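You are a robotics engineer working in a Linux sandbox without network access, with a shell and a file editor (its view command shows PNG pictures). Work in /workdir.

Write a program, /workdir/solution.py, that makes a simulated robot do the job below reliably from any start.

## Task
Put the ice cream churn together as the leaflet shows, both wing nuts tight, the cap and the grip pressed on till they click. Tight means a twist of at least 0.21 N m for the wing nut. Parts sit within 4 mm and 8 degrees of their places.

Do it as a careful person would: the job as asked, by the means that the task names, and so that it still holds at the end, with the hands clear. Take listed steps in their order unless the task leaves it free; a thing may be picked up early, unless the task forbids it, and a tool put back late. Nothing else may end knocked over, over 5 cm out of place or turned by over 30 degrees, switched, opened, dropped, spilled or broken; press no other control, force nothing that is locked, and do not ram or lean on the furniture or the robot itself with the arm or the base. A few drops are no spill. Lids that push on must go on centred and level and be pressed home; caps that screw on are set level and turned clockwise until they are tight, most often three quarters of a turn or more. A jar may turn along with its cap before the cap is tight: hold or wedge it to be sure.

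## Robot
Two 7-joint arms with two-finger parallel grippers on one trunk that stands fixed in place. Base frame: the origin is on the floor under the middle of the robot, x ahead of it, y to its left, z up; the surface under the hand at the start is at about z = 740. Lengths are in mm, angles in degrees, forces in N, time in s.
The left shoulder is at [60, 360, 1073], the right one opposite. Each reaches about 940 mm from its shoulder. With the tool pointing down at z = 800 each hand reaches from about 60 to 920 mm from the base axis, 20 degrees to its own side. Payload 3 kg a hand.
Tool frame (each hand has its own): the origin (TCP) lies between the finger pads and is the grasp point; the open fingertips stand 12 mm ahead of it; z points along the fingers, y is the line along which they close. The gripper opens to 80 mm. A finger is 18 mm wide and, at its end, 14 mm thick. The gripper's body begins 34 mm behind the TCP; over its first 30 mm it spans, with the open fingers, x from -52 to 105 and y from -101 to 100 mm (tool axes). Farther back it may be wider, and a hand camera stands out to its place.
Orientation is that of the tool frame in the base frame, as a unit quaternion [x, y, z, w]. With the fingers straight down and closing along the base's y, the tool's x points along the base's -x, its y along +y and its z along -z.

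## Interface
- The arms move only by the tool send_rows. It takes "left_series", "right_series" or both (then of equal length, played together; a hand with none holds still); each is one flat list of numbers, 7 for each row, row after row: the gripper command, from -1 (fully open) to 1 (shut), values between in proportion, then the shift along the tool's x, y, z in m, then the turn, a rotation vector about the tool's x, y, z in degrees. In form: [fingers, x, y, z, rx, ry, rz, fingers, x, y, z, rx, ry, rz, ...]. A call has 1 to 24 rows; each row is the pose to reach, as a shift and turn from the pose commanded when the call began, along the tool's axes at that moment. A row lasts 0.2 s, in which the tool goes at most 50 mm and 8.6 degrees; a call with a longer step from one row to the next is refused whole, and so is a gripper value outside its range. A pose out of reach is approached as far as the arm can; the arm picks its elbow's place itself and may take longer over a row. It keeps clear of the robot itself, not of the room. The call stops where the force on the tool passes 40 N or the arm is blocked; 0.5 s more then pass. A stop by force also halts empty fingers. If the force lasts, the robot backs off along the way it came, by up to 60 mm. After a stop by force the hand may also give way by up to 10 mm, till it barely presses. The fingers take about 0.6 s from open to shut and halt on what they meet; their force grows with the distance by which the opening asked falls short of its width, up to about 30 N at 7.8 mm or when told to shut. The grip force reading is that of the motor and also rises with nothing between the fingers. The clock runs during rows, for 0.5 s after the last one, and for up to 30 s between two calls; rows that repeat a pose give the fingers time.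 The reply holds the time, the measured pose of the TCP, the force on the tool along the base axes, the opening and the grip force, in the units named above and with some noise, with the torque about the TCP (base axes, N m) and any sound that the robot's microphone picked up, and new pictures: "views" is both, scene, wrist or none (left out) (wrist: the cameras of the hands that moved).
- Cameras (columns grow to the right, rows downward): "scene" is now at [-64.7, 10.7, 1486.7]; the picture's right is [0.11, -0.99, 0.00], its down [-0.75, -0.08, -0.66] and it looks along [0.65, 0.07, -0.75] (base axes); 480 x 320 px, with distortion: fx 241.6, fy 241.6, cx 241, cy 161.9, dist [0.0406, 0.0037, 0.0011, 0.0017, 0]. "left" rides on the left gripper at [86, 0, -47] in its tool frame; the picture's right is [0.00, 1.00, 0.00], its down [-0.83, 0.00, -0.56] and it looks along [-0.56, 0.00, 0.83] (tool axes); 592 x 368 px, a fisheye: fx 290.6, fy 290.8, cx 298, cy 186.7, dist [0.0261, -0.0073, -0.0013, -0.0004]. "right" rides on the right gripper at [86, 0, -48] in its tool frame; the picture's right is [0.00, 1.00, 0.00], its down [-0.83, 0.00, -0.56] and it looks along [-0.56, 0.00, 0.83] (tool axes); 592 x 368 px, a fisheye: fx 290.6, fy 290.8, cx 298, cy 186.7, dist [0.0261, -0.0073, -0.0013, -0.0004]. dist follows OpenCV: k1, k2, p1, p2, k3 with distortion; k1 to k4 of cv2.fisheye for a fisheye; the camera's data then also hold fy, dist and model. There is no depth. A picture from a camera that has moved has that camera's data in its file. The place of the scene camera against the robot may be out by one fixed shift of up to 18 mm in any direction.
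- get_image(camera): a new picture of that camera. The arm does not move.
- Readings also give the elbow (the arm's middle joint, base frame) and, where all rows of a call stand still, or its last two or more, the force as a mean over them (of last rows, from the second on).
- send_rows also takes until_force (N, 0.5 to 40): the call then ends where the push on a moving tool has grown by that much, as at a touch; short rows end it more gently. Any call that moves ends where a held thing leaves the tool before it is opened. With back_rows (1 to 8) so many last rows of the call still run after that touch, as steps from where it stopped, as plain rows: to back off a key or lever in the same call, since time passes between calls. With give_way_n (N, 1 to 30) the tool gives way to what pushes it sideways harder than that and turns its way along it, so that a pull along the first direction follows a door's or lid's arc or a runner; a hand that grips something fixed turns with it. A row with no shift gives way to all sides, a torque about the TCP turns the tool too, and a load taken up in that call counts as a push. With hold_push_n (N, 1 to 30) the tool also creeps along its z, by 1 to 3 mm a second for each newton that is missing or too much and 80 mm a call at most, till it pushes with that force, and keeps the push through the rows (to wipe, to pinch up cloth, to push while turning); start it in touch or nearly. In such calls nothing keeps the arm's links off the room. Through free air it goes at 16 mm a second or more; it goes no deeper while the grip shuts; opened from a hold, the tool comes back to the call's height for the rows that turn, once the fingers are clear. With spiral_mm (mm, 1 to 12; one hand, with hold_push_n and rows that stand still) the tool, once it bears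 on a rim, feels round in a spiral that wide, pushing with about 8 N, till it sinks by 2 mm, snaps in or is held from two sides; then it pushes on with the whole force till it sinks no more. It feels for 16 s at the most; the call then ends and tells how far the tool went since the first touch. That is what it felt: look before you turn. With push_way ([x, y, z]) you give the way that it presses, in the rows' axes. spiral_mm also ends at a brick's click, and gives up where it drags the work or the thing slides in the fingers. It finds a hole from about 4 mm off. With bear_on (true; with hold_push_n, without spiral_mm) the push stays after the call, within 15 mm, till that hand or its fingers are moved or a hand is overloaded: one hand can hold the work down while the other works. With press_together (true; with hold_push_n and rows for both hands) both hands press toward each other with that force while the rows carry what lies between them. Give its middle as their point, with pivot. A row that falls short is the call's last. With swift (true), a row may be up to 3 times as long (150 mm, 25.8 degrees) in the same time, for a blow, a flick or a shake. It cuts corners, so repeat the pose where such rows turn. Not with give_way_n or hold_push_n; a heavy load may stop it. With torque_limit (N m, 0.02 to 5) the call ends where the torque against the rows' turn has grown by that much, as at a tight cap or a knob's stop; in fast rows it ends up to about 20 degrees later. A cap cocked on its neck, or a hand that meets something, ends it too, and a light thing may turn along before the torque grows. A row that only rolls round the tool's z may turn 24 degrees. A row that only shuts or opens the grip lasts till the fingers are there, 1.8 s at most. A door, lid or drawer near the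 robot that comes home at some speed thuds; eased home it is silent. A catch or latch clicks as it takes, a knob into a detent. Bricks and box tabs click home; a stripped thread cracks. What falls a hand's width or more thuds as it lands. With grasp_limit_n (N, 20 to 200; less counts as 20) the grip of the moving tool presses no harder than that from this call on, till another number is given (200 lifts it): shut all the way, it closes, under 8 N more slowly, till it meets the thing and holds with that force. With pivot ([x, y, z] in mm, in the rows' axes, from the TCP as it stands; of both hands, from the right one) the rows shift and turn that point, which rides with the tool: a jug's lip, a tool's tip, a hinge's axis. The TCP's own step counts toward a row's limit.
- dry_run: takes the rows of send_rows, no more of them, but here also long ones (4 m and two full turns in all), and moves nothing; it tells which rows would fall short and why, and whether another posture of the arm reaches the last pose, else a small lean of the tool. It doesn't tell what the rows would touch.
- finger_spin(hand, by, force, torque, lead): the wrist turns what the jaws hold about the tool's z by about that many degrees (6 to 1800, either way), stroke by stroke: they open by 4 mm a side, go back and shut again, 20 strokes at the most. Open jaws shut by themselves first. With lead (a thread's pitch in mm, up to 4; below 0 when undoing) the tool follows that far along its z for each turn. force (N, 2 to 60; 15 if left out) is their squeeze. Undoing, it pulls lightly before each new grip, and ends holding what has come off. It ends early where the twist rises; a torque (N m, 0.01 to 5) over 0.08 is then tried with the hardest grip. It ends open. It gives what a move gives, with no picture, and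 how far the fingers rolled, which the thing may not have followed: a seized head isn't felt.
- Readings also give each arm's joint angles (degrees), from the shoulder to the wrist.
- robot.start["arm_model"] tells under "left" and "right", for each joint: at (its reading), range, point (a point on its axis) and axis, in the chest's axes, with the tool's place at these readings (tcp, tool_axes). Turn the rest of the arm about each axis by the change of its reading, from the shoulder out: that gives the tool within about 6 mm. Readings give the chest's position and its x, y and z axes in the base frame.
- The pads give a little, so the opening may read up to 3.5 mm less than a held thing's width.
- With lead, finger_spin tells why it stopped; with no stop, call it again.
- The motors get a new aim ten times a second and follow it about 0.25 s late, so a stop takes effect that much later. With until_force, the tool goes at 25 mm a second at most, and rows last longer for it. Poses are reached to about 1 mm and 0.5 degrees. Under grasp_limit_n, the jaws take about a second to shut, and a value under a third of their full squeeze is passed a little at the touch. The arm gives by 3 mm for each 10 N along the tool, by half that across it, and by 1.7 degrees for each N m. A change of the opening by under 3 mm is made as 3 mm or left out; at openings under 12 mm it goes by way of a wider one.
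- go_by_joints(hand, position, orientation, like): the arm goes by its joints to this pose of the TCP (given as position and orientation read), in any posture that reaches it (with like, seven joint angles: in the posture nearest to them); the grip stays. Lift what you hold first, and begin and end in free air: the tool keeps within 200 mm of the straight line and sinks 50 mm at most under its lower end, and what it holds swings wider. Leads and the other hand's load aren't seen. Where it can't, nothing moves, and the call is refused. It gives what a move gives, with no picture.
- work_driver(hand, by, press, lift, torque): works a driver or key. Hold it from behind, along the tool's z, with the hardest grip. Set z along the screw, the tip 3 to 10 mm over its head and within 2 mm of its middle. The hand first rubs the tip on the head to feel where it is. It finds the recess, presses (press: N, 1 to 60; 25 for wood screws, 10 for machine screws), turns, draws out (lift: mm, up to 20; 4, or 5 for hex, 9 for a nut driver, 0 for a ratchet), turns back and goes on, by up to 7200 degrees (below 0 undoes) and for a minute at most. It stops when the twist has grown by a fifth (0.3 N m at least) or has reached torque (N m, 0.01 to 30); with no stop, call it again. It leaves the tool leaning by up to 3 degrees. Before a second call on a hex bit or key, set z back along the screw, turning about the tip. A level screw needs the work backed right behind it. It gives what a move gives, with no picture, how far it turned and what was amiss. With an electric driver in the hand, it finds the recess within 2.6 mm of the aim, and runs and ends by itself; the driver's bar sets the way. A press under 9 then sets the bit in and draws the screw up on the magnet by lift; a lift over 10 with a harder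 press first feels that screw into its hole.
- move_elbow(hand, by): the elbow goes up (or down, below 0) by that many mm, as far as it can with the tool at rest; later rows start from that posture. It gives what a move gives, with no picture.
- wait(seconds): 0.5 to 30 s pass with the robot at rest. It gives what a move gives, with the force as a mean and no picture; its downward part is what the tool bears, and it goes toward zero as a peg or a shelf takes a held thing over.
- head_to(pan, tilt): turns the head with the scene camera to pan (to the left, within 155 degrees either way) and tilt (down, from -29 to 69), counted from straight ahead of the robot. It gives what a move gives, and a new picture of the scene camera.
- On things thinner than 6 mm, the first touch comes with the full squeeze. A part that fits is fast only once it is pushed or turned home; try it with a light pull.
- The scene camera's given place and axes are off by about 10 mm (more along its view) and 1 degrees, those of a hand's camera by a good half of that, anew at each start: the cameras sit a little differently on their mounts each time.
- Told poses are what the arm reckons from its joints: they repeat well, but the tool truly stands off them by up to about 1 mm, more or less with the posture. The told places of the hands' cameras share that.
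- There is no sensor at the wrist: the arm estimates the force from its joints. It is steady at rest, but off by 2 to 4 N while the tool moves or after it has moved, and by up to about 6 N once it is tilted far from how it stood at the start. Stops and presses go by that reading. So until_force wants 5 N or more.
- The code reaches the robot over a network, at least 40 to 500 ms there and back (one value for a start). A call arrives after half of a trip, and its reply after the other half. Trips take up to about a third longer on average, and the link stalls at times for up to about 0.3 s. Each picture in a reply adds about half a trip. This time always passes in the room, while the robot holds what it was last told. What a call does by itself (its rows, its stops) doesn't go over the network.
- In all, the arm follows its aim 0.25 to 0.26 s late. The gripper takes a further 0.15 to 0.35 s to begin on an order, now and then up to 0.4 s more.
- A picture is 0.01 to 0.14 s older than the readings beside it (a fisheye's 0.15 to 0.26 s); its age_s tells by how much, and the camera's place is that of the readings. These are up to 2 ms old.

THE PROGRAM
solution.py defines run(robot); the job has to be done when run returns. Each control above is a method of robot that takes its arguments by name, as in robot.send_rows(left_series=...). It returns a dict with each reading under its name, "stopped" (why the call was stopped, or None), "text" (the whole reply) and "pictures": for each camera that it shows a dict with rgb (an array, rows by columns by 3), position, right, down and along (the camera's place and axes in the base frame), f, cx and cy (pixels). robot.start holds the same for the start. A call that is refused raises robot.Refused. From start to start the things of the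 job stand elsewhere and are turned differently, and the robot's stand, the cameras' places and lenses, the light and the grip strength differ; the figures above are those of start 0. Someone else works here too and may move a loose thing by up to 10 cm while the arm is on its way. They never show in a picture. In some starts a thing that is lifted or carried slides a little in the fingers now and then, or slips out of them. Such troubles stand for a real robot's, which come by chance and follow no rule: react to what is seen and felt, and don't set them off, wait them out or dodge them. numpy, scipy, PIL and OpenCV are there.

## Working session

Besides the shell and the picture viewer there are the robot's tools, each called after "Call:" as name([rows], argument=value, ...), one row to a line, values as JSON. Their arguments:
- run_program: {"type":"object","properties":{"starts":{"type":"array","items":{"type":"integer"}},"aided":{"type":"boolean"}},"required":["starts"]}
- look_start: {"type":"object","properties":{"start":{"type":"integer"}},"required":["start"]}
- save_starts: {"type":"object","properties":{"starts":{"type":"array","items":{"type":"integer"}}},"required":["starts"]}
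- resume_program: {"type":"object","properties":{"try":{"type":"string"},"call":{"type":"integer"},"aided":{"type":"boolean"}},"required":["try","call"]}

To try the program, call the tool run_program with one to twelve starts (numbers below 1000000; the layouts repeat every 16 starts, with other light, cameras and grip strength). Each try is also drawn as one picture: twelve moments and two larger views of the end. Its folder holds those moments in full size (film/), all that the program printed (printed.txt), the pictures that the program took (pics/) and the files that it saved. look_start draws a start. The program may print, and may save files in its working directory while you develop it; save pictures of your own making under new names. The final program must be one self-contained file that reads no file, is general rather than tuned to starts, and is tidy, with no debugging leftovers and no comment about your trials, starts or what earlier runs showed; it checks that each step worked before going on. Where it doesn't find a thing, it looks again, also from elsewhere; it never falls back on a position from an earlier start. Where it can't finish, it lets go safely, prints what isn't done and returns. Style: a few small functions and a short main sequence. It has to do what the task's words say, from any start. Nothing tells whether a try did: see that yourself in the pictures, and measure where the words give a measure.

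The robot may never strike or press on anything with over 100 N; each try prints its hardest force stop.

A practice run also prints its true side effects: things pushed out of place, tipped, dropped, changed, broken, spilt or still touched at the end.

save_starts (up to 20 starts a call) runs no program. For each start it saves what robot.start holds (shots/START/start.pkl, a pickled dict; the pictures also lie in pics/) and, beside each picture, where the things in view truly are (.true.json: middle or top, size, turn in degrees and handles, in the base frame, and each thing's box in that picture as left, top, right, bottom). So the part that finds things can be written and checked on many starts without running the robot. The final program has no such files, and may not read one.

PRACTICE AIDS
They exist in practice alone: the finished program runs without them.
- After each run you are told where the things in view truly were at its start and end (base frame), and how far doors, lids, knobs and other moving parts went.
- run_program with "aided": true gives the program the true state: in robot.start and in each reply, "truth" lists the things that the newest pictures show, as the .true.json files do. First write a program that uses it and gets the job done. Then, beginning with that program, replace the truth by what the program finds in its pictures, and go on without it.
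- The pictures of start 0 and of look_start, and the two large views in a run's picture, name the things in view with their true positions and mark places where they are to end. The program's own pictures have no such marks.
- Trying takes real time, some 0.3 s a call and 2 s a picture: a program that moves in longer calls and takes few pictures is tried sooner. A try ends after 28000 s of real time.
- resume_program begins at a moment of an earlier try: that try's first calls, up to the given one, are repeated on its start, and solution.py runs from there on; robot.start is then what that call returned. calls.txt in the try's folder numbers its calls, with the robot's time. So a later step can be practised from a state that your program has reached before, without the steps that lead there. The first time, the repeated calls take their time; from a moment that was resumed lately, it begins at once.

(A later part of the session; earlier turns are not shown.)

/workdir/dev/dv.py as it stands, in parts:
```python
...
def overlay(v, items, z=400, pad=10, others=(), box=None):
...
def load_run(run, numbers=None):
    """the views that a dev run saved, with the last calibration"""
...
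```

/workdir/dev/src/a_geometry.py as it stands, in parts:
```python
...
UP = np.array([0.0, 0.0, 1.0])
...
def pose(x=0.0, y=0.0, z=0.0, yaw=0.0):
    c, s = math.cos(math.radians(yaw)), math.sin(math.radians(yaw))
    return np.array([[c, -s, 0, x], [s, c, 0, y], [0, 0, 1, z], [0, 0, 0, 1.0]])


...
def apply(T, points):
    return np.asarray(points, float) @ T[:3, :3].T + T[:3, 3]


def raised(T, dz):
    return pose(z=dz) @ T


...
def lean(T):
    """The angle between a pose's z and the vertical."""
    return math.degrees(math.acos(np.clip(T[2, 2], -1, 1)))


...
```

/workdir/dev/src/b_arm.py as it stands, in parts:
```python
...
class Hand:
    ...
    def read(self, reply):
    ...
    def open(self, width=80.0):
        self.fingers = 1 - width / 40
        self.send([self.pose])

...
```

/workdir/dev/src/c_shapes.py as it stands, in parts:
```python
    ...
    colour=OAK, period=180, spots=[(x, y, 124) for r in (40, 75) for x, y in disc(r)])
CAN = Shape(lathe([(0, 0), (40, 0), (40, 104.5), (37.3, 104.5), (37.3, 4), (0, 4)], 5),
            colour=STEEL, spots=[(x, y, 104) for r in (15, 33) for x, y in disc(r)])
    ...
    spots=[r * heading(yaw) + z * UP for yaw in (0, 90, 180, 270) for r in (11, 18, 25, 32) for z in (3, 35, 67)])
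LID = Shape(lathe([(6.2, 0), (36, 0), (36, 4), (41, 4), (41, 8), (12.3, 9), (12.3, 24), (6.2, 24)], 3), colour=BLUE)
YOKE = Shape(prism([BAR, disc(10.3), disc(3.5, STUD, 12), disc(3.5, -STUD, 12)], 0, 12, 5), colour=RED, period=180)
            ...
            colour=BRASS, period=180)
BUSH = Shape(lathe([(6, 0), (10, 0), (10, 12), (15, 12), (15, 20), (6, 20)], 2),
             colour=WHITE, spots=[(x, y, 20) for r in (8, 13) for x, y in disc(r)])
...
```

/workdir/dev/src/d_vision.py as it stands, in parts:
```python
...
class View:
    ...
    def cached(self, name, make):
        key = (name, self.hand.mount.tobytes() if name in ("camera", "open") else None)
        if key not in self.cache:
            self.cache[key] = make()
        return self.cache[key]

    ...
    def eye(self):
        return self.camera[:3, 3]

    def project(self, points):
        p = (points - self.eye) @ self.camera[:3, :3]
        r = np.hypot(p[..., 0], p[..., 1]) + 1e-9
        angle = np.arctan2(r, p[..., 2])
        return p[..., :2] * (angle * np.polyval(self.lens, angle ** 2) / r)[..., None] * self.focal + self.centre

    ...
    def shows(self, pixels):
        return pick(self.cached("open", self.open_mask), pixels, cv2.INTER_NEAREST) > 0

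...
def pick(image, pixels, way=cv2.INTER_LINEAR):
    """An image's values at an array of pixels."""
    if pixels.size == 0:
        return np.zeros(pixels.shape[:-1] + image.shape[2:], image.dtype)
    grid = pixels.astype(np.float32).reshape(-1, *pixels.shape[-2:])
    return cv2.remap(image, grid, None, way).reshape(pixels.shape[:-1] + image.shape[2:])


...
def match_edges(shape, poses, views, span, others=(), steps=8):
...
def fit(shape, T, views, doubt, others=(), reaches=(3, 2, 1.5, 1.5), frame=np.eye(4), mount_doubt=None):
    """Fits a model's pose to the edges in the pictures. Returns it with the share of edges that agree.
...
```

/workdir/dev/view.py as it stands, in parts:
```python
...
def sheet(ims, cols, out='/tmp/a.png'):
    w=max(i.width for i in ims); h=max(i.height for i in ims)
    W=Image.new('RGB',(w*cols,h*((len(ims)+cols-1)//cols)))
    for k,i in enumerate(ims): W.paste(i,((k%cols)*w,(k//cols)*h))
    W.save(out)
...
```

```bash
cd /workdir/dev; cat z_log.py e7.py dv.py view.py par.sh; cat t_find.py; cat t_plan.py
```

```text
# ---- DEV ONLY
import pickle, time as _time, sys as _sys
np.set_printoptions(precision=1, suppress=True, linewidth=200)
_LOG = open('log.txt', 'w'); _VIEWS = []; _T0 = _time.time(); _B = []
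def log(*a):
    t = _B[0].hands[0].reply['time_s'] if _B else 0
    t = max([h.reply['time_s'] for h in _B[0].hands]) if _B else 0
    print('%.1f' % t, *[round(x, 2) if isinstance(x, float) else x for x in a], file=_LOG, flush=True)
def _state(b): return dict(parts=[(p.pose, p.fitted) for p in b.parts], mount=[h.mount for h in b.hands], tint=[h.table_tint for h in b.hands])
_look = Hand.look
def _look2(self):
    v = _look(self); pic = dict(self.reply['pictures'][self.side]); pic['rgb'] = cv2.imencode('.png', pic['rgb'])[1]
    _VIEWS.append(dict(pic=pic, pose=self.pose, width=self.width, side=self.side, t=self.reply['time_s'], by=_sys._getframe(1).f_code.co_name,
                       load=_B[0].parts.index(self.load) if self.load else None, state=_state(_B[0]), truth=self.reply.get('truth')))
    v.number = len(_VIEWS) - 1
    pickle.dump(_VIEWS[-1], open('v%03d.pkl' % v.number, 'wb')); _VIEWS[-1] = None
    return v
Hand.look = _look2
_binit = Bench.__init__
def _binit2(self, robot): _binit(self, robot); _B[:] = [self]
Bench.__init__ = _binit2
def checkpoint(b, name):
    pickle.dump(dict(_state(b), top=b.top, walls=b.walls, fingers=[h.fingers for h in b.hands], chains=[h.chain for h in b.hands][0:0]), open(f'cp_{name}.pkl', 'wb'))
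    log('CHECKPOINT', name, 'real %.0f' % (_time.time() - _T0))
def run(robot):
    b = Bench(robot); survey(b); checkpoint(b, 'survey')
    for p in b.parts: log(p.name, apply(p.pose, p.shape.middle), bearing(p.pose[:3, 0]), lean(p.pose))
    sets = {}
    for h in b.hands:
        for i, p in enumerate(b.parts):
            c = apply(p.pose, p.shape.middle)
            if i == 0 or (c[1] > 0) != (h.side == 'left'): continue
            pts = b.obstacles(); r = p.shape.radius; dist = 95 + 0.9 * r; got = []
            if p is b.dasher: c = c + 45 * UP; dist = 130
            az = bearing(c - h.chain.shoulder)
            for yaw, pitch in ((0, -34), (0, 0), (0, 25), (-50, 10), (-100, -5), (-100, 20), (50, 10), (95, -10), (-170, 5)):
                T = tool_at(0, 0, 0, az + h.chain.sign * yaw, pitch); cam = apply(T, [86, 0, -47]); al = T[:3, :3] @ [-0.56, 0, 0.83]
                for extra in (0, 20, 50):
                    U = pose(*(c - (dist + extra) * al - cam)) @ T
                    if risk(h, [U, raised(U, 40)], 80, pts, 12) < 1e9:
                        try: travel(b, h, U)
                        except Failed as e: log(e); break
                        got.append(h.look().number); break
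            log(p.name, got); sets[i] = got
    pickle.dump(sets, open('sets.pkl', 'wb')); checkpoint(b, 'end')
import pickle, time, glob, sys, os, json
from PIL import Image
from view import sheet
for f in sorted(glob.glob('/workdir/dev/src/[a-y]_*.py')): exec(compile(open(f).read(), f, 'exec'))
np.set_printoptions(precision=2, suppress=True, linewidth=200)
class FH:
    def __init__(s, side): s.side = side; s.mount = np.zeros(6); s.load = None; s.table_tint = None
def mkview(d, H):
    h = H[d['side']]; h.pose = d['pose']; h.width = d['width']; h.load = None
    v = View(d['pic'], h)
    if h.table_tint is None:
        t = v.tint()[0][v.open_mask() > 0]; h.table_tint = complex(np.median(t.real), np.median(t.imag))
    return v
def hands(): return {'left': FH('left'), 'right': FH('right')}
NAMES = {'churn tub': 'tub', 'cream can': 'can', 'churn dasher': 'dasher', 'can lid': 'lid', 'churn yoke': 'yoke', 'bearing bush': 'bush', 'churn crank': 'crank', 'wing nut': 'nut', 'shaft cap': 'cap', 'crank grip': 'grip'}
def shape_of(n): return globals()[n.upper()]
def true_pose(t):
    n = NAMES[t['name']]; S = shape_of(n)
    R = pose(yaw=t['yaw']) @ (turn([0, -t['tilt'], 0]) if n == 'grip' else turn([t['tilt'], 0, 0]))
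    return pose(*(np.array(t['centre']) - R[:3, :3] @ S.middle + (0.5 * UP if n in ('can', 'cap', 'grip') else 0))) @ R
def truth_of(s):
    tr = {}
    for f in glob.glob(f'/workdir/shots/{s}/pics/*.true.json'):
        j = json.load(open(f))
        for t in (j if isinstance(j, list) else j['things']):
            if t['name'] in NAMES: tr[(t['name'], tuple(t['centre']))] = t
    return list(tr.values())
def overlay(v, items, z=400, pad=10, others=(), box=None):
    uv = np.concatenate([v.edges(S, T, others)[1] for S, T in items] + [np.zeros((0, 2))])
    if box is None:
        if not len(uv): return Image.new('RGB', (z, z))
        lo = np.maximum(uv.min(0) - pad, 0).astype(int); hi = np.minimum(uv.max(0) + pad, [592, 368]).astype(int)
    else: lo, hi = np.array(box[:2]), np.array(box[2:])
    im = v.rgb[lo[1]:hi[1], lo[0]:hi[0]]; k = z / max(im.shape[:2])
    im = cv2.resize(im, None, fx=k, fy=k, interpolation=cv2.INTER_CUBIC)
    for p in (uv - lo + 0.5) * k - 0.5: cv2.circle(im, (int(p[0] * 16), int(p[1] * 16)), 16, (255, 0, 255), -1, cv2.LINE_AA, 4)
    return Image.fromarray(im).rotate(180)
def load8(s, run='008', mounts=True):
    o = pickle.load(open(f'/workdir/runs/{run}_start{s}/over.pkl', 'rb')); H = hands()
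    over = [mkview(d, H) for d in o['over']]; cal = [mkview(d, H) for d in o['cal']]
    if mounts:
        for k, m in pickle.load(open('/workdir/dev/mounts.pkl', 'rb'))[s].items(): H[k].mount = m
    return o, H, over, cal
def close13():
    c = pickle.load(open('/workdir/runs/004_start13/close.pkl', 'rb')); st = pickle.load(open('/workdir/shots/13/start.pkl', 'rb'))
    H = hands(); H['right'].mount = np.array([-0.72, -1.13, -5.48, 0.02, -0.18, -0.31])
    if os.path.exists('/workdir/dev/m13.npy'): H['left'].mount = np.load('/workdir/dev/m13.npy')
    def told(p):
        T = np.eye(4); T[:3, :3] = np.array([p['right'], p['down'], p['along']]).T; T[:3, 3] = p['position']; return T
    cam = {}
    for s in H:
        T = np.eye(4); T[:3, :3] = Rotation.from_quat(st[s + '_orientation']).as_matrix(); T[:3, 3] = st[s + '_position']
        cam[s] = inverse(T) @ told(st['pictures'][s]); mkview(dict(side=s, pic=st['pictures'][s], pose=T, width=80), H)
    V = {}
    for k, ps in c.items():
        side = 'left' if k in ('dasher', 'dasher_b', 'lid', 'bush', 'nut') else 'right'
        V[k] = [mkview(dict(side=side, pic=p, pose=told(p) @ inverse(cam[side]), width=80), H) for p in ps]
    V['dasher'] += V.pop('dasher_b'); V['bush'] = V['bush'][:1]
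    P = {}
    for t in truth_of(13):
        if NAMES[t['name']] != 'nut' or t['centre'][0] > 700: P[NAMES[t['name']]] = true_pose(t)
    return H, V, P
class FakeRobot:
    def __init__(s, start): s.start = pickle.load(open(f'/workdir/shots/{start}/start.pkl', 'rb'))
def true_bench(s):
    b = Bench(FakeRobot(s)); nuts = list(b.nuts)
    tr = truth_of(s)
    if s < 12:
        o, H, over, cal = load8(s); tr = o['truth']
    for t in tr:
        n = NAMES.get(t['name'])
        if n is None: continue
        p = nuts.pop(0) if n == 'nut' else getattr(b, n); p.pose = true_pose(t)
        if n == 'grip': p.pose = p.pose @ pose(yaw=90 if (p.pose @ pose(yaw=90))[2, 1] > 0 else -90)
    if s < 12: b.map_table(over + cal)
    return b
class LP: pass
def load_run(run, numbers=None):
    """the views that a dev run saved, with the last calibration"""
    fs = sorted(glob.glob(f'/workdir/runs/{run}/v*.pkl')); H = hands(); V = {}
    last = pickle.load(open(fs[-1], 'rb'))['state']; b = Bench(FakeRobot(0))
    for h, m, t in zip(H.values(), last['mount'], last['tint']): h.mount, h.table_tint = m, t
    for f in fs:
        k = int(f[-7:-4])
        if numbers is not None and k not in numbers: continue
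        d = pickle.load(open(f, 'rb')); d['pic']['rgb'] = cv2.imdecode(d['pic']['rgb'], 1); v = mkview(d, H)
        v.d = d; v.poses = [p for p, _ in d['state']['parts']]
        if d['load'] is not None: v.load = [(b.parts[d['load']].shape, v.poses[d['load']])]
        V[k] = v
    return V, H, b
import pickle, sys, numpy as np
from PIL import Image
def sheet(ims, cols, out='/tmp/a.png'):
    w=max(i.width for i in ims); h=max(i.height for i in ims)
    W=Image.new('RGB',(w*cols,h*((len(ims)+cols-1)//cols)))
    for k,i in enumerate(ims): W.paste(i,((k%cols)*w,(k//cols)*h))
    W.save(out)
def crop(rgb, r, z, c=(298,187), rot=True):
    im=Image.fromarray(rgb).crop((c[0]-r,c[1]-r,c[0]+r,c[1]+r)).resize((int(2*r*z),int(2*r*z)),Image.BICUBIC)
    return im.rotate(180) if rot else im
#!/bin/bash
# par.sh script a b c ... : splits the arguments over two processes
s=$1; shift; n=$(( ($# + 1) / 2 ))
export OMP_NUM_THREADS=1 OPENBLAS_NUM_THREADS=1
python3 $s "${@:1:$n}" > /tmp/o1 2>&1 &
python3 $s "${@:$((n+1))}" > /tmp/o2 2>&1; wait; cat /tmp/o1 /tmp/o2
from dv import *
ims=[]
for s in map(int,sys.argv[1:]):
    t0=time.time()
    o,H,over,cal=load8(s)
    tr=[(NAMES[t['name']],true_pose(t)) for t in o['truth'] if t['name'] in NAMES]
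    T=[T for n,T in tr if n=='tub'][0]; line=f'{s}'
    V=over+cal; top=table_top(V,T); known=[(TUB,T)]; top=cv2.erode(top.astype(np.uint8),np.ones((9,9)),borderValue=0)
    ims.append(Image.fromarray(top[::-1,::-1].astype(np.uint8)*255))
    for n in 'lid yoke crank can nut nut grip bush dasher cap'.split():
        S=shape_of(n); m,T=locate(S,{'nut':[100],'grip':[90]}.get(n,[0]),V,top,known)
        if T is None: line+=f' {n} NONE'; continue
        known.append((S,T))
        c=[(np.linalg.norm((apply(T,S.middle)-apply(U,S.middle))[:2]),U) for k,U in tr if k==n]
        if not c: line+=f' {n} ?({m:.2f})'; continue
        d,U=min(c,key=lambda x:x[0]); ax=2 if n in('nut','grip') else 0
        ang=wrap(bearing(T[:3,ax])-bearing(U[:3,ax]),360 if ax else S.period or 1e-9)+.01
        line+=f' {n} {d:.1f}/{ang:.0f}({m:.2f})'
    print(line,'t%.0f'%(time.time()-t0),flush=True)
sheet(ims,3,'/tmp/top%s.png'%sys.argv[1])
from dv import *
def seats(b):
    t=b.tub.pose; any_=range(0,360,30)
    S=lambda x,z,yaws:[t@pose(x,0,z,y) for y in yaws]
    return [(b.can,S(0,14,any_),150),(b.dasher,S(0,18,range(0,360,90)),150),(b.lid,S(0,115+10,any_),90),(b.yoke,S(0,139,(0,180)),90),
      (b.nuts[0],S(95,151,any_),80),(b.nuts[1],S(-95,151,any_),80),(b.bush,S(0,139,any_),90),(b.crank,S(0,159,(0,)),80),(b.cap,S(0,175,any_),60),(b.grip,S(59.5,166,any_),80)]
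for s in map(int,sys.argv[1:]):
    b=true_bench(s); line=f'{s}:'; t0=time.time()
    for part,goals,rise in seats(b):
        if part.pose is None: line+=f' {part.name}?'; continue
        line+=f' {part.name.split()[-1]}'
        for k in range(4):
            tr=plan(b,part,goals,rise,b.hands,1.0,5 if part.shape is NUT else 90) if lean(part.pose)<30 else None
            final=tr is not None
            if not tr:
                fin=max(b.hands,key=lambda h:posture(h,tool_at(*goals[0][:2,3],950,bearing(goals[0][:3,3]-h.chain.shoulder)),b.walls))
                tr=plan_staging(b,part,fin)
            if not tr: line+=' FAIL'; part.pose=goals[0]; break
            line+='[%s%d%s]'%(tr.hand.side[0],round(yaw_pitch(part.pose@tr.tool)[1]),'' if final else '>%d'%lean(tr.goal))
            part.pose=tr.goal
            if not final and lean(tr.goal)<30: part.pose=pose(*tr.goal[:2,3],740,bearing(tr.goal[:3,0]))
            if part is b.lid and final: part.pose=raised(part.pose,-10)
            if final: break
    print(line,'t%.0f'%(time.time()-t0),flush=True)
```

```bash
cd /workdir; ls runs; ls runs/010_start7 | head -30; cat runs/010_start7/log.txt | head -40; python3 -c "
import json
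t=json.load(open('shots/7/pics/000_scene.true.json')) if __import__('os').path.exists('shots/7/pics/000_scene.true.json') else None
print(t)
"; ls shots/7 shots/7/pics
```

```text
002_start1
003_start0
004_start13
005_start4
006_start0
007_start0
008_start0
008_start1
008_start10
008_start11
008_start2
008_start3
008_start4
008_start5
008_start6
008_start7
008_start8
008_start9
009_start12
009_start14
010_start11
010_start7
calls.txt
cp_end.pkl
cp_survey.pkl
film
film.png
log.txt
pics
printed.txt
sets.pkl
solution.py
v000.pkl
v001.pkl
v002.pkl
v003.pkl
v004.pkl
v005.pkl
v006.pkl
v007.pkl
v008.pkl
v009.pkl
v010.pkl
v011.pkl
v012.pkl
v013.pkl
v014.pkl
v015.pkl
v016.pkl
v017.pkl
v018.pkl
v019.pkl
78.4 CHECKPOINT survey real 74
78.4 tub [560.2 121.1 822. ] 3.36 0.0
78.4 lid [353.  262.6 754.6] -0.27 0.0
78.4 yoke [ 612.  -141.1  744. ] 172.63 0.0
78.4 crank [367.  109.4 757.6] -44.41 0.0
78.4 can [700.5 349.8 793.2] 4.3 0.0
78.4 wing nut [ 656.7 -245.9  744.9] -42.03 100.0
78.4 wing nut [ 770.4 -240.2  745.1] 77.17 100.0
78.4 grip [530.5 -20.2 751.5] -87.98 90.0
78.4 bush [443.1 504.5 750.5] 1.67 0.0
78.4 dasher [705.1 481.4 826.2] 21.71 0.0
78.4 cap [759.7 -73.  747.8] 0.39 0.0
112.2 lid [14, 15, 16]
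153.8 crank [17, 18, 19, 20, 21, 22]
199.8 can [23, 24, 25, 26, 27, 28, 29]
248.5 bush [30, 31, 32, 33, 34, 35, 36, 37]
295.1 dasher [38, 39, 40, 41, 42, 43, 44, 45]
351.3 yoke [46, 47, 48, 49, 50, 51, 52, 53, 54]
403.4 wing nut [55, 56, 57, 58, 59, 60, 61, 62, 63]
452.3 wing nut [64, 65, 66, 67, 68, 69, 70, 71]
482.4 grip [72, 73, 74, 75, 76]
506.9 cap [77, 78, 79, 80]
506.9 CHECKPOINT end real 407
{'time_s': 0.0, 'things': [{'name': 'churn tub', 'centre': [560.0, 122.0, 822.0], 'size': [216.0, 164.0, 164.0], 'yaw': -177.0, 'tilt': 0, 'foot_top_z': [740.0, 904.0], 'box': [235, 125, 274, 179]}, {'name': 'cream can', 'centre': [700.0, 349.0, 792.0], 'size': [80.0, 80.0, 105.0], 'yaw': 118.0, 'tilt': 0, 'foot_top_z': [740.0, 845.0], 'box': [206, 118, 224, 144]}, {'name': 'churn dasher', 'centre': [705.0, 480.0, 824.0], 'size': [70.0, 70.0, 168.0], 'yaw': 21.0, 'tilt': 0, 'foot_top_z': [740.0, 908.0], 'box': [184, 108, 200, 139]}, {'name': 'can lid', 'centre': [355.0, 263.0, 752.0], 'size': [86.0, 82.0, 24.0], 'yaw': -59.0, 'tilt': 0, 'foot_top_z': [740.0, 764.0], 'box': [199, 187, 220, 205]}, {'name': 'churn yoke', 'centre': [612.0, -139.0, 746.0], 'size': [224.0, 44.0, 12.0], 'yaw': 173.0, 'tilt': 0, 'foot_top_z': [740.0, 752.0], 'box': [304, 150, 318, 188]}, {'name': 'bearing bush', 'centre': [444.0, 504.0, 750.0], 'size': [32.0, 30.0, 20.0], 'yaw': -44.0, 'tilt': 0, 'foot_top_z': [740.0, 760.0], 'box': [162, 165, 170, 172]}, {'name': 'churn crank', 'centre': [369.0, 109.0, 759.0], 'size': [82.0, 26.0, 38.0], 'yaw': -45.0, 'tilt': 0, 'foot_top_z': [740.0, 778.0], 'box': [238, 192, 255, 207]}, {'name': 'wing nut', 'centre': [771.0, -240.0, 746.0], 'size': [33.0, 15.0, 20.0], 'yaw': 78.0, 'tilt': 100, 'foot_top_z': [737.0, 756.0]}, {'name': 'wing nut', 'centre': [657.0, -246.0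, 746.0], 'size': [33.0, 15.0, 20.0], 'yaw': -44.0, 'tilt': 100, 'foot_top_z': [737.0, 756.0], 'box': [332, 161, 339, 167]}, {'name': 'shaft cap', 'centre': [760.0, -72.0, 748.0], 'size': [20.0, 20.0, 17.0], 'yaw': -19.0, 'tilt': 0, 'foot_top_z': [740.0, 757.0]}, {'name': 'crank grip', 'centre': [531.0, -19.0, 752.0], 'size': [25.0, 25.0, 40.0], 'yaw': 3.0, 'tilt': 90, 'foot_top_z': [740.0, 765.0], 'box': [280, 170, 286, 179]}, {'name': 'rock salt packet', 'centre': [950.0, -320.0, 825.0], 'size': [115.0, 55.0, 170.0], 'yaw': -99.0, 'tilt': 0, 'foot_top_z': [740.0, 910.0], 'box': [336, 109, 370, 133]}, {'name': 'leaflet', 'centre': [914.0, 69.0, 873.0], 'size': [420.0, 193.0, 265.0], 'yaw': -94.0, 'tilt': 0, 'foot_top_z': [740.0, 1005.0], 'box': [235, 66, 328, 140]}]}
shots/7:
pics
start.pkl

shots/7/pics:
000_left.json
000_left.png
000_left.true.json
000_right.json
000_right.png
000_right.true.json
000_scene.json
000_scene.png
000_scene.true.json
```

```bash
cd /workdir/dev; cat > t_ov.py <<'EOF'
from dv import *
run='010_start7'; sets=pickle.load(open(f'/workdir/runs/{run}/sets.pkl','rb'))
i=int(sys.argv[1]); V,H,b=load_run(run,sets[i]); views=[V[k] for k in sets[i]]
S=b.parts[i].shape; T=views[0].poses[i]
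others=[(p.shape,P) for j,(p,P) in enumerate(zip(b.parts,views[0].poses)) if j!=i]
T=match_edges(S,[raised(T,dz) for dz in (-2,0,2)],views,5,others)[0]
T,a=fit(S,T,views,[3,3,3,1,1,5],others,reaches=(5,4,3,2,2,1.5,1.5)); print(T[:3,3],lean(T),a)
z=int(sys.argv[2]) if len(sys.argv)>2 else 500
sheet([overlay(v,[(S,T)],z,others=others) for v in views][:6],3)
EOF
python3 t_ov.py 1 560
```

```text
[355.75 264.96 744.48] 1.3688960425926335 0.3297170648689975
```

View /tmp/a.png

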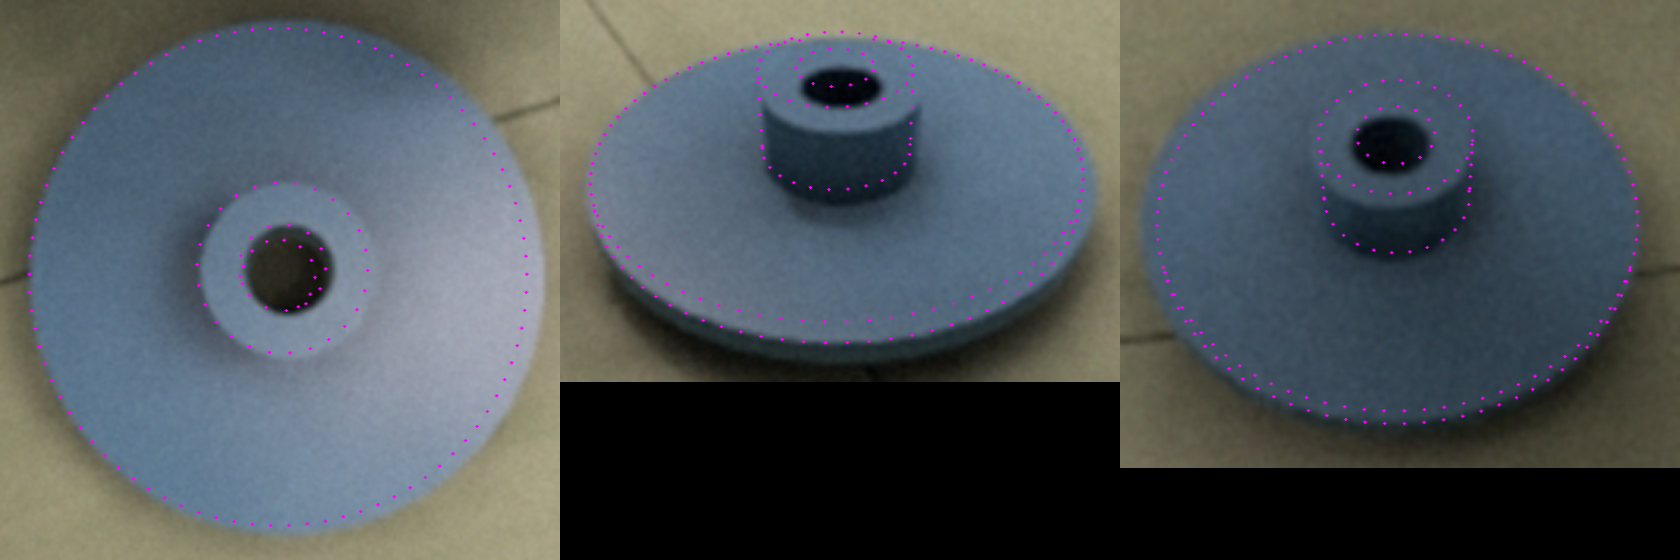

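```bash
cd /workdir/dev; cat > t_ring.py <<'EOF'
from dv import *
from scipy.optimize import minimize
from PIL import ImageDraw
def ringmap(views,T,R,Z,n=72):
    a=np.arange(n)*2*np.pi/n; out=np.zeros((len(Z),len(R)))
    ring=np.c_[np.cos(a),np.sin(a),0*a]; tang=np.c_[-np.sin(a),np.cos(a),0*a]@T[:3,:3].T
    for v in views:
        for i,z in enumerate(Z):
            P=apply(T,R[:,None,None]*ring+z*UP); px=v.project(P); d=v.project(P+0.1*tang)-px
            nr=d[...,::-1]*[-1,1]/(np.linalg.norm(d,axis=2)[...,None]+1e-9)
            xx,xy,yy=np.moveaxis(pick(v.cached('slopes',v.slopes),px),-1,0)
            ac=xx*nr[...,0]**2+2*xy*nr[...,0]*nr[...,1]+yy*nr[...,1]**2
            s=np.sqrt(np.maximum(ac-3*(xx+yy-ac),0)); out[i]+=(np.sqrt(s)*v.shows(px)).mean(1)
    return out/len(views)
def peaks(M,R,Z,k=8):
    from scipy.ndimage import maximum_filter
    m=(M==maximum_filter(M,9)); idx=np.argwhere(m); idx=sorted(idx,key=lambda ij:-M[tuple(ij)])[:k]
    return [(round(R[j],1),round(Z[i],1),round(M[i,j],2)) for i,j in idx]
def show(M,R,Z,k=4):
    im=Image.fromarray(cv2.applyColorMap((M[::-1]/M.max()*255).astype(np.uint8),cv2.COLORMAP_INFERNO)[...,::-1].copy()).resize((M.shape[1]*k,M.shape[0]*k),Image.BICUBIC)
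    d=ImageDraw.Draw(im)
    for j,r in enumerate(R):
        if abs(r%5)<1e-6: d.text((j*k-3,im.height-12),'|%d'%r)
    for i,z in enumerate(Z):
        if abs(z%5)<1e-6: d.text((0,(len(Z)-1-i)*k-4),'-%d'%z)
    return im
def centre(views,T,rings):
    f=lambda p:-sum(ringmap(views,pose(p[0],p[1])@T,np.array([p[2+2*k]]),[p[3+2*k]])[0,0] for k in range(len(rings)))
    x0=np.r_[0,0,np.ravel(rings)]
    r=minimize(f,x0,method='Nelder-Mead',options=dict(initial_simplex=np.r_[[x0],x0+np.eye(len(x0))*0.7],maxiter=3000,xatol=.02,fatol=1e-4))
    return pose(*r.x[:2])@T,r.x[2:].reshape(-1,2)
if __name__=='__main__':
    run='010_start7'; sets=pickle.load(open(f'/workdir/runs/{run}/sets.pkl','rb')); ims=[]
    for i,xy,rings,rm,zr in ((1,(355,263),[(42.5,8),(13,24),(6.3,24)],48,(-3,30)),(8,(444,504),[(15,20),(6,20)],20,(-3,26)),(10,(760,-72),[(10,13),(6,17)],15,(-3,22)),(4,(700,349),[(40,105),(37.5,105)],48,(85,112))):
        V,H,b=load_run(run,sets[i]); views=[V[k] for k in sets[i]]
        T,rr=centre(views,pose(*xy,740),rings); print(b.parts[i].name,T[:3,3],rr.round(2).tolist())
        R=np.arange(1,rm,.25); Z=np.arange(*zr,.25); M=ringmap(views,T,R,Z); print(peaks(M,R,Z)); ims.append(show(M,R,Z))
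    sheet(ims,2)
EOF
python3 t_ring.py
```

```text
lid [354.86 263.79 740.  ] [[43.11, 10.08], [12.86, 24.27], [6.17, 24.33]]
[(np.float64(6.2), np.float64(24.2), np.float64(6.36)), (np.float64(43.0), np.float64(10.0), np.float64(3.43)), (np.float64(6.0), np.float64(29.8), np.float64(2.76)), (np.float64(6.8), np.float64(1.0), np.float64(2.74)), (np.float64(6.2), np.float64(11.0), np.float64(2.69)), (np.float64(6.2), np.float64(16.5), np.float64(2.65)), (np.float64(6.0), np.float64(17.8), np.float64(2.65)), (np.float64(6.5), np.float64(3.8), np.float64(2.54))]
bush [443.67 503.64 740.  ] [[16.0, 20.3], [6.23, 20.32]]
[(np.float64(6.2), np.float64(20.2), np.float64(5.94)), (np.float64(16.0), np.float64(20.2), np.float64(3.63)), (np.float64(16.0), np.float64(12.0), np.float64(2.21)), (np.float64(1.5), np.float64(24.0), np.float64(1.44)), (np.float64(1.2), np.float64(13.2), np.float64(1.28)), (np.float64(6.0), np.float64(13.8), np.float64(1.25)), (np.float64(10.8), np.float64(24.2), np.float64(1.13)), (np.float64(1.0), np.float64(10.5), np.float64(1.11))]
cap [759.93 -73.8  740.  ] [[9.98, 13.08], [5.92, 17.16]]
[(np.float64(10.0), np.float64(13.0), np.float64(3.55)), (np.float64(9.5), np.float64(-0.5), np.float64(2.99)), (np.float64(6.0), np.float64(17.2), np.float64(2.99)), (np.float64(13.0), np.float64(8.5), np.float64(1.84)), (np.float64(3.8), np.float64(21.2), np.float64(1.05)), (np.float64(13.0), np.float64(0.2), np.float64(0.96)), (np.float64(14.5), np.float64(12.8), np.float64(0.92)), (np.float64(5.2), np.float64(4.2), np.float64(0.81))]
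can [699.55 348.27 740.  ] [[38.6, 104.04], [36.83, 105.38]]
[(np.float64(36.8), np.float64(105.5), np.float64(5.81)), (np.float64(1.0), np.float64(110.8), np.float64(0.91)), (np.float64(2.5), np.float64(110.8), np.float64(0.87)), (np.float64(4.8), np.float64(111.8), np.float64(0.83)), (np.float64(33.5), np.float64(93.0), np.float64(0.82)), (np.float64(21.0), np.float64(89.8), np.float64(0.78)), (np.float64(40.2), np.float64(93.0), np.float64(0.74)), (np.float64(17.0), np.float64(89.8), np.float64(0.74))]
```

View /tmp/a.png

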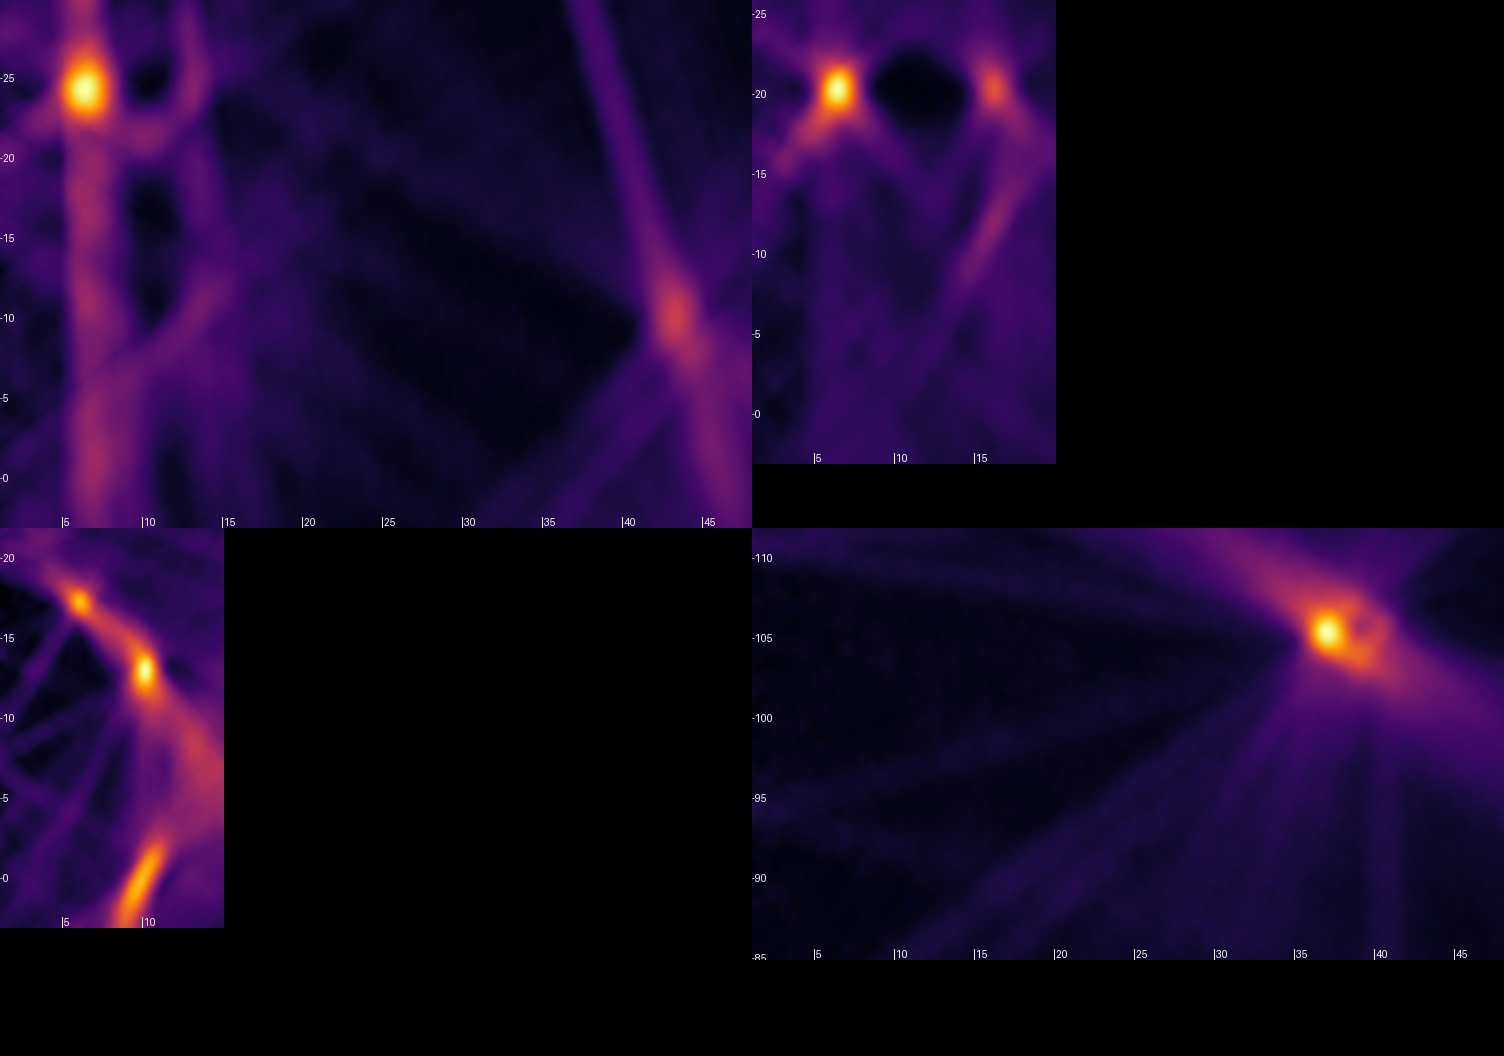

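```bash
cd /workdir/dev; python3 - <<'EOF'
import re
p='src/c_shapes.py'; s=open(p).read()
s=s.replace("[(6.2, 0), (36, 0), (36, 4), (41, 4), (41, 8), (12.3, 9), (12.3, 24), (6.2, 24)]","[(6.2, 0), (36, 0), (36, 6), (43, 6), (43, 10), (13, 10), (13, 24), (6.2, 24)]")
s=s.replace("[(6, 0), (10, 0), (10, 12), (15, 12), (15, 20), (6, 20)]","[(6.2, 0), (10, 0), (10, 12), (16, 12), (16, 20), (6.2, 20)]")
s=s.replace("[(0, 0), (40, 0), (40, 104.5), (37.3, 104.5), (37.3, 4), (0, 4)]","[(0, 0), (40, 0), (40, 105), (37, 105), (37, 4), (0, 4)]")
open(p,'w').write(s)
EOF
python3 t_ov.py 1 500; cp /tmp/a.png /tmp/a1.png; python3 t_ov.py 8 330; cp /tmp/a.png /tmp/a2.png;  python3 t_ov.py 9 500; python3 -c "
from PIL import Image
a=Image.open('/tmp/a1.png');b=Image.open('/tmp/a2.png');W=Image.new('RGB',(max(a.width,b.width),a.height+b.height));W.paste(a,(0,0));W.paste(b,(0,a.height));W.save('/tmp/b.png')"
```

```text
[355.15 263.64 740.61] 1.394327835918761 0.5529010447229872
[443.82 503.48 740.2 ] 0.5617825288688167 0.45881858947556775
[704.71 479.44 743.4 ] 0.23421629602037589 0.3696667850138925
```

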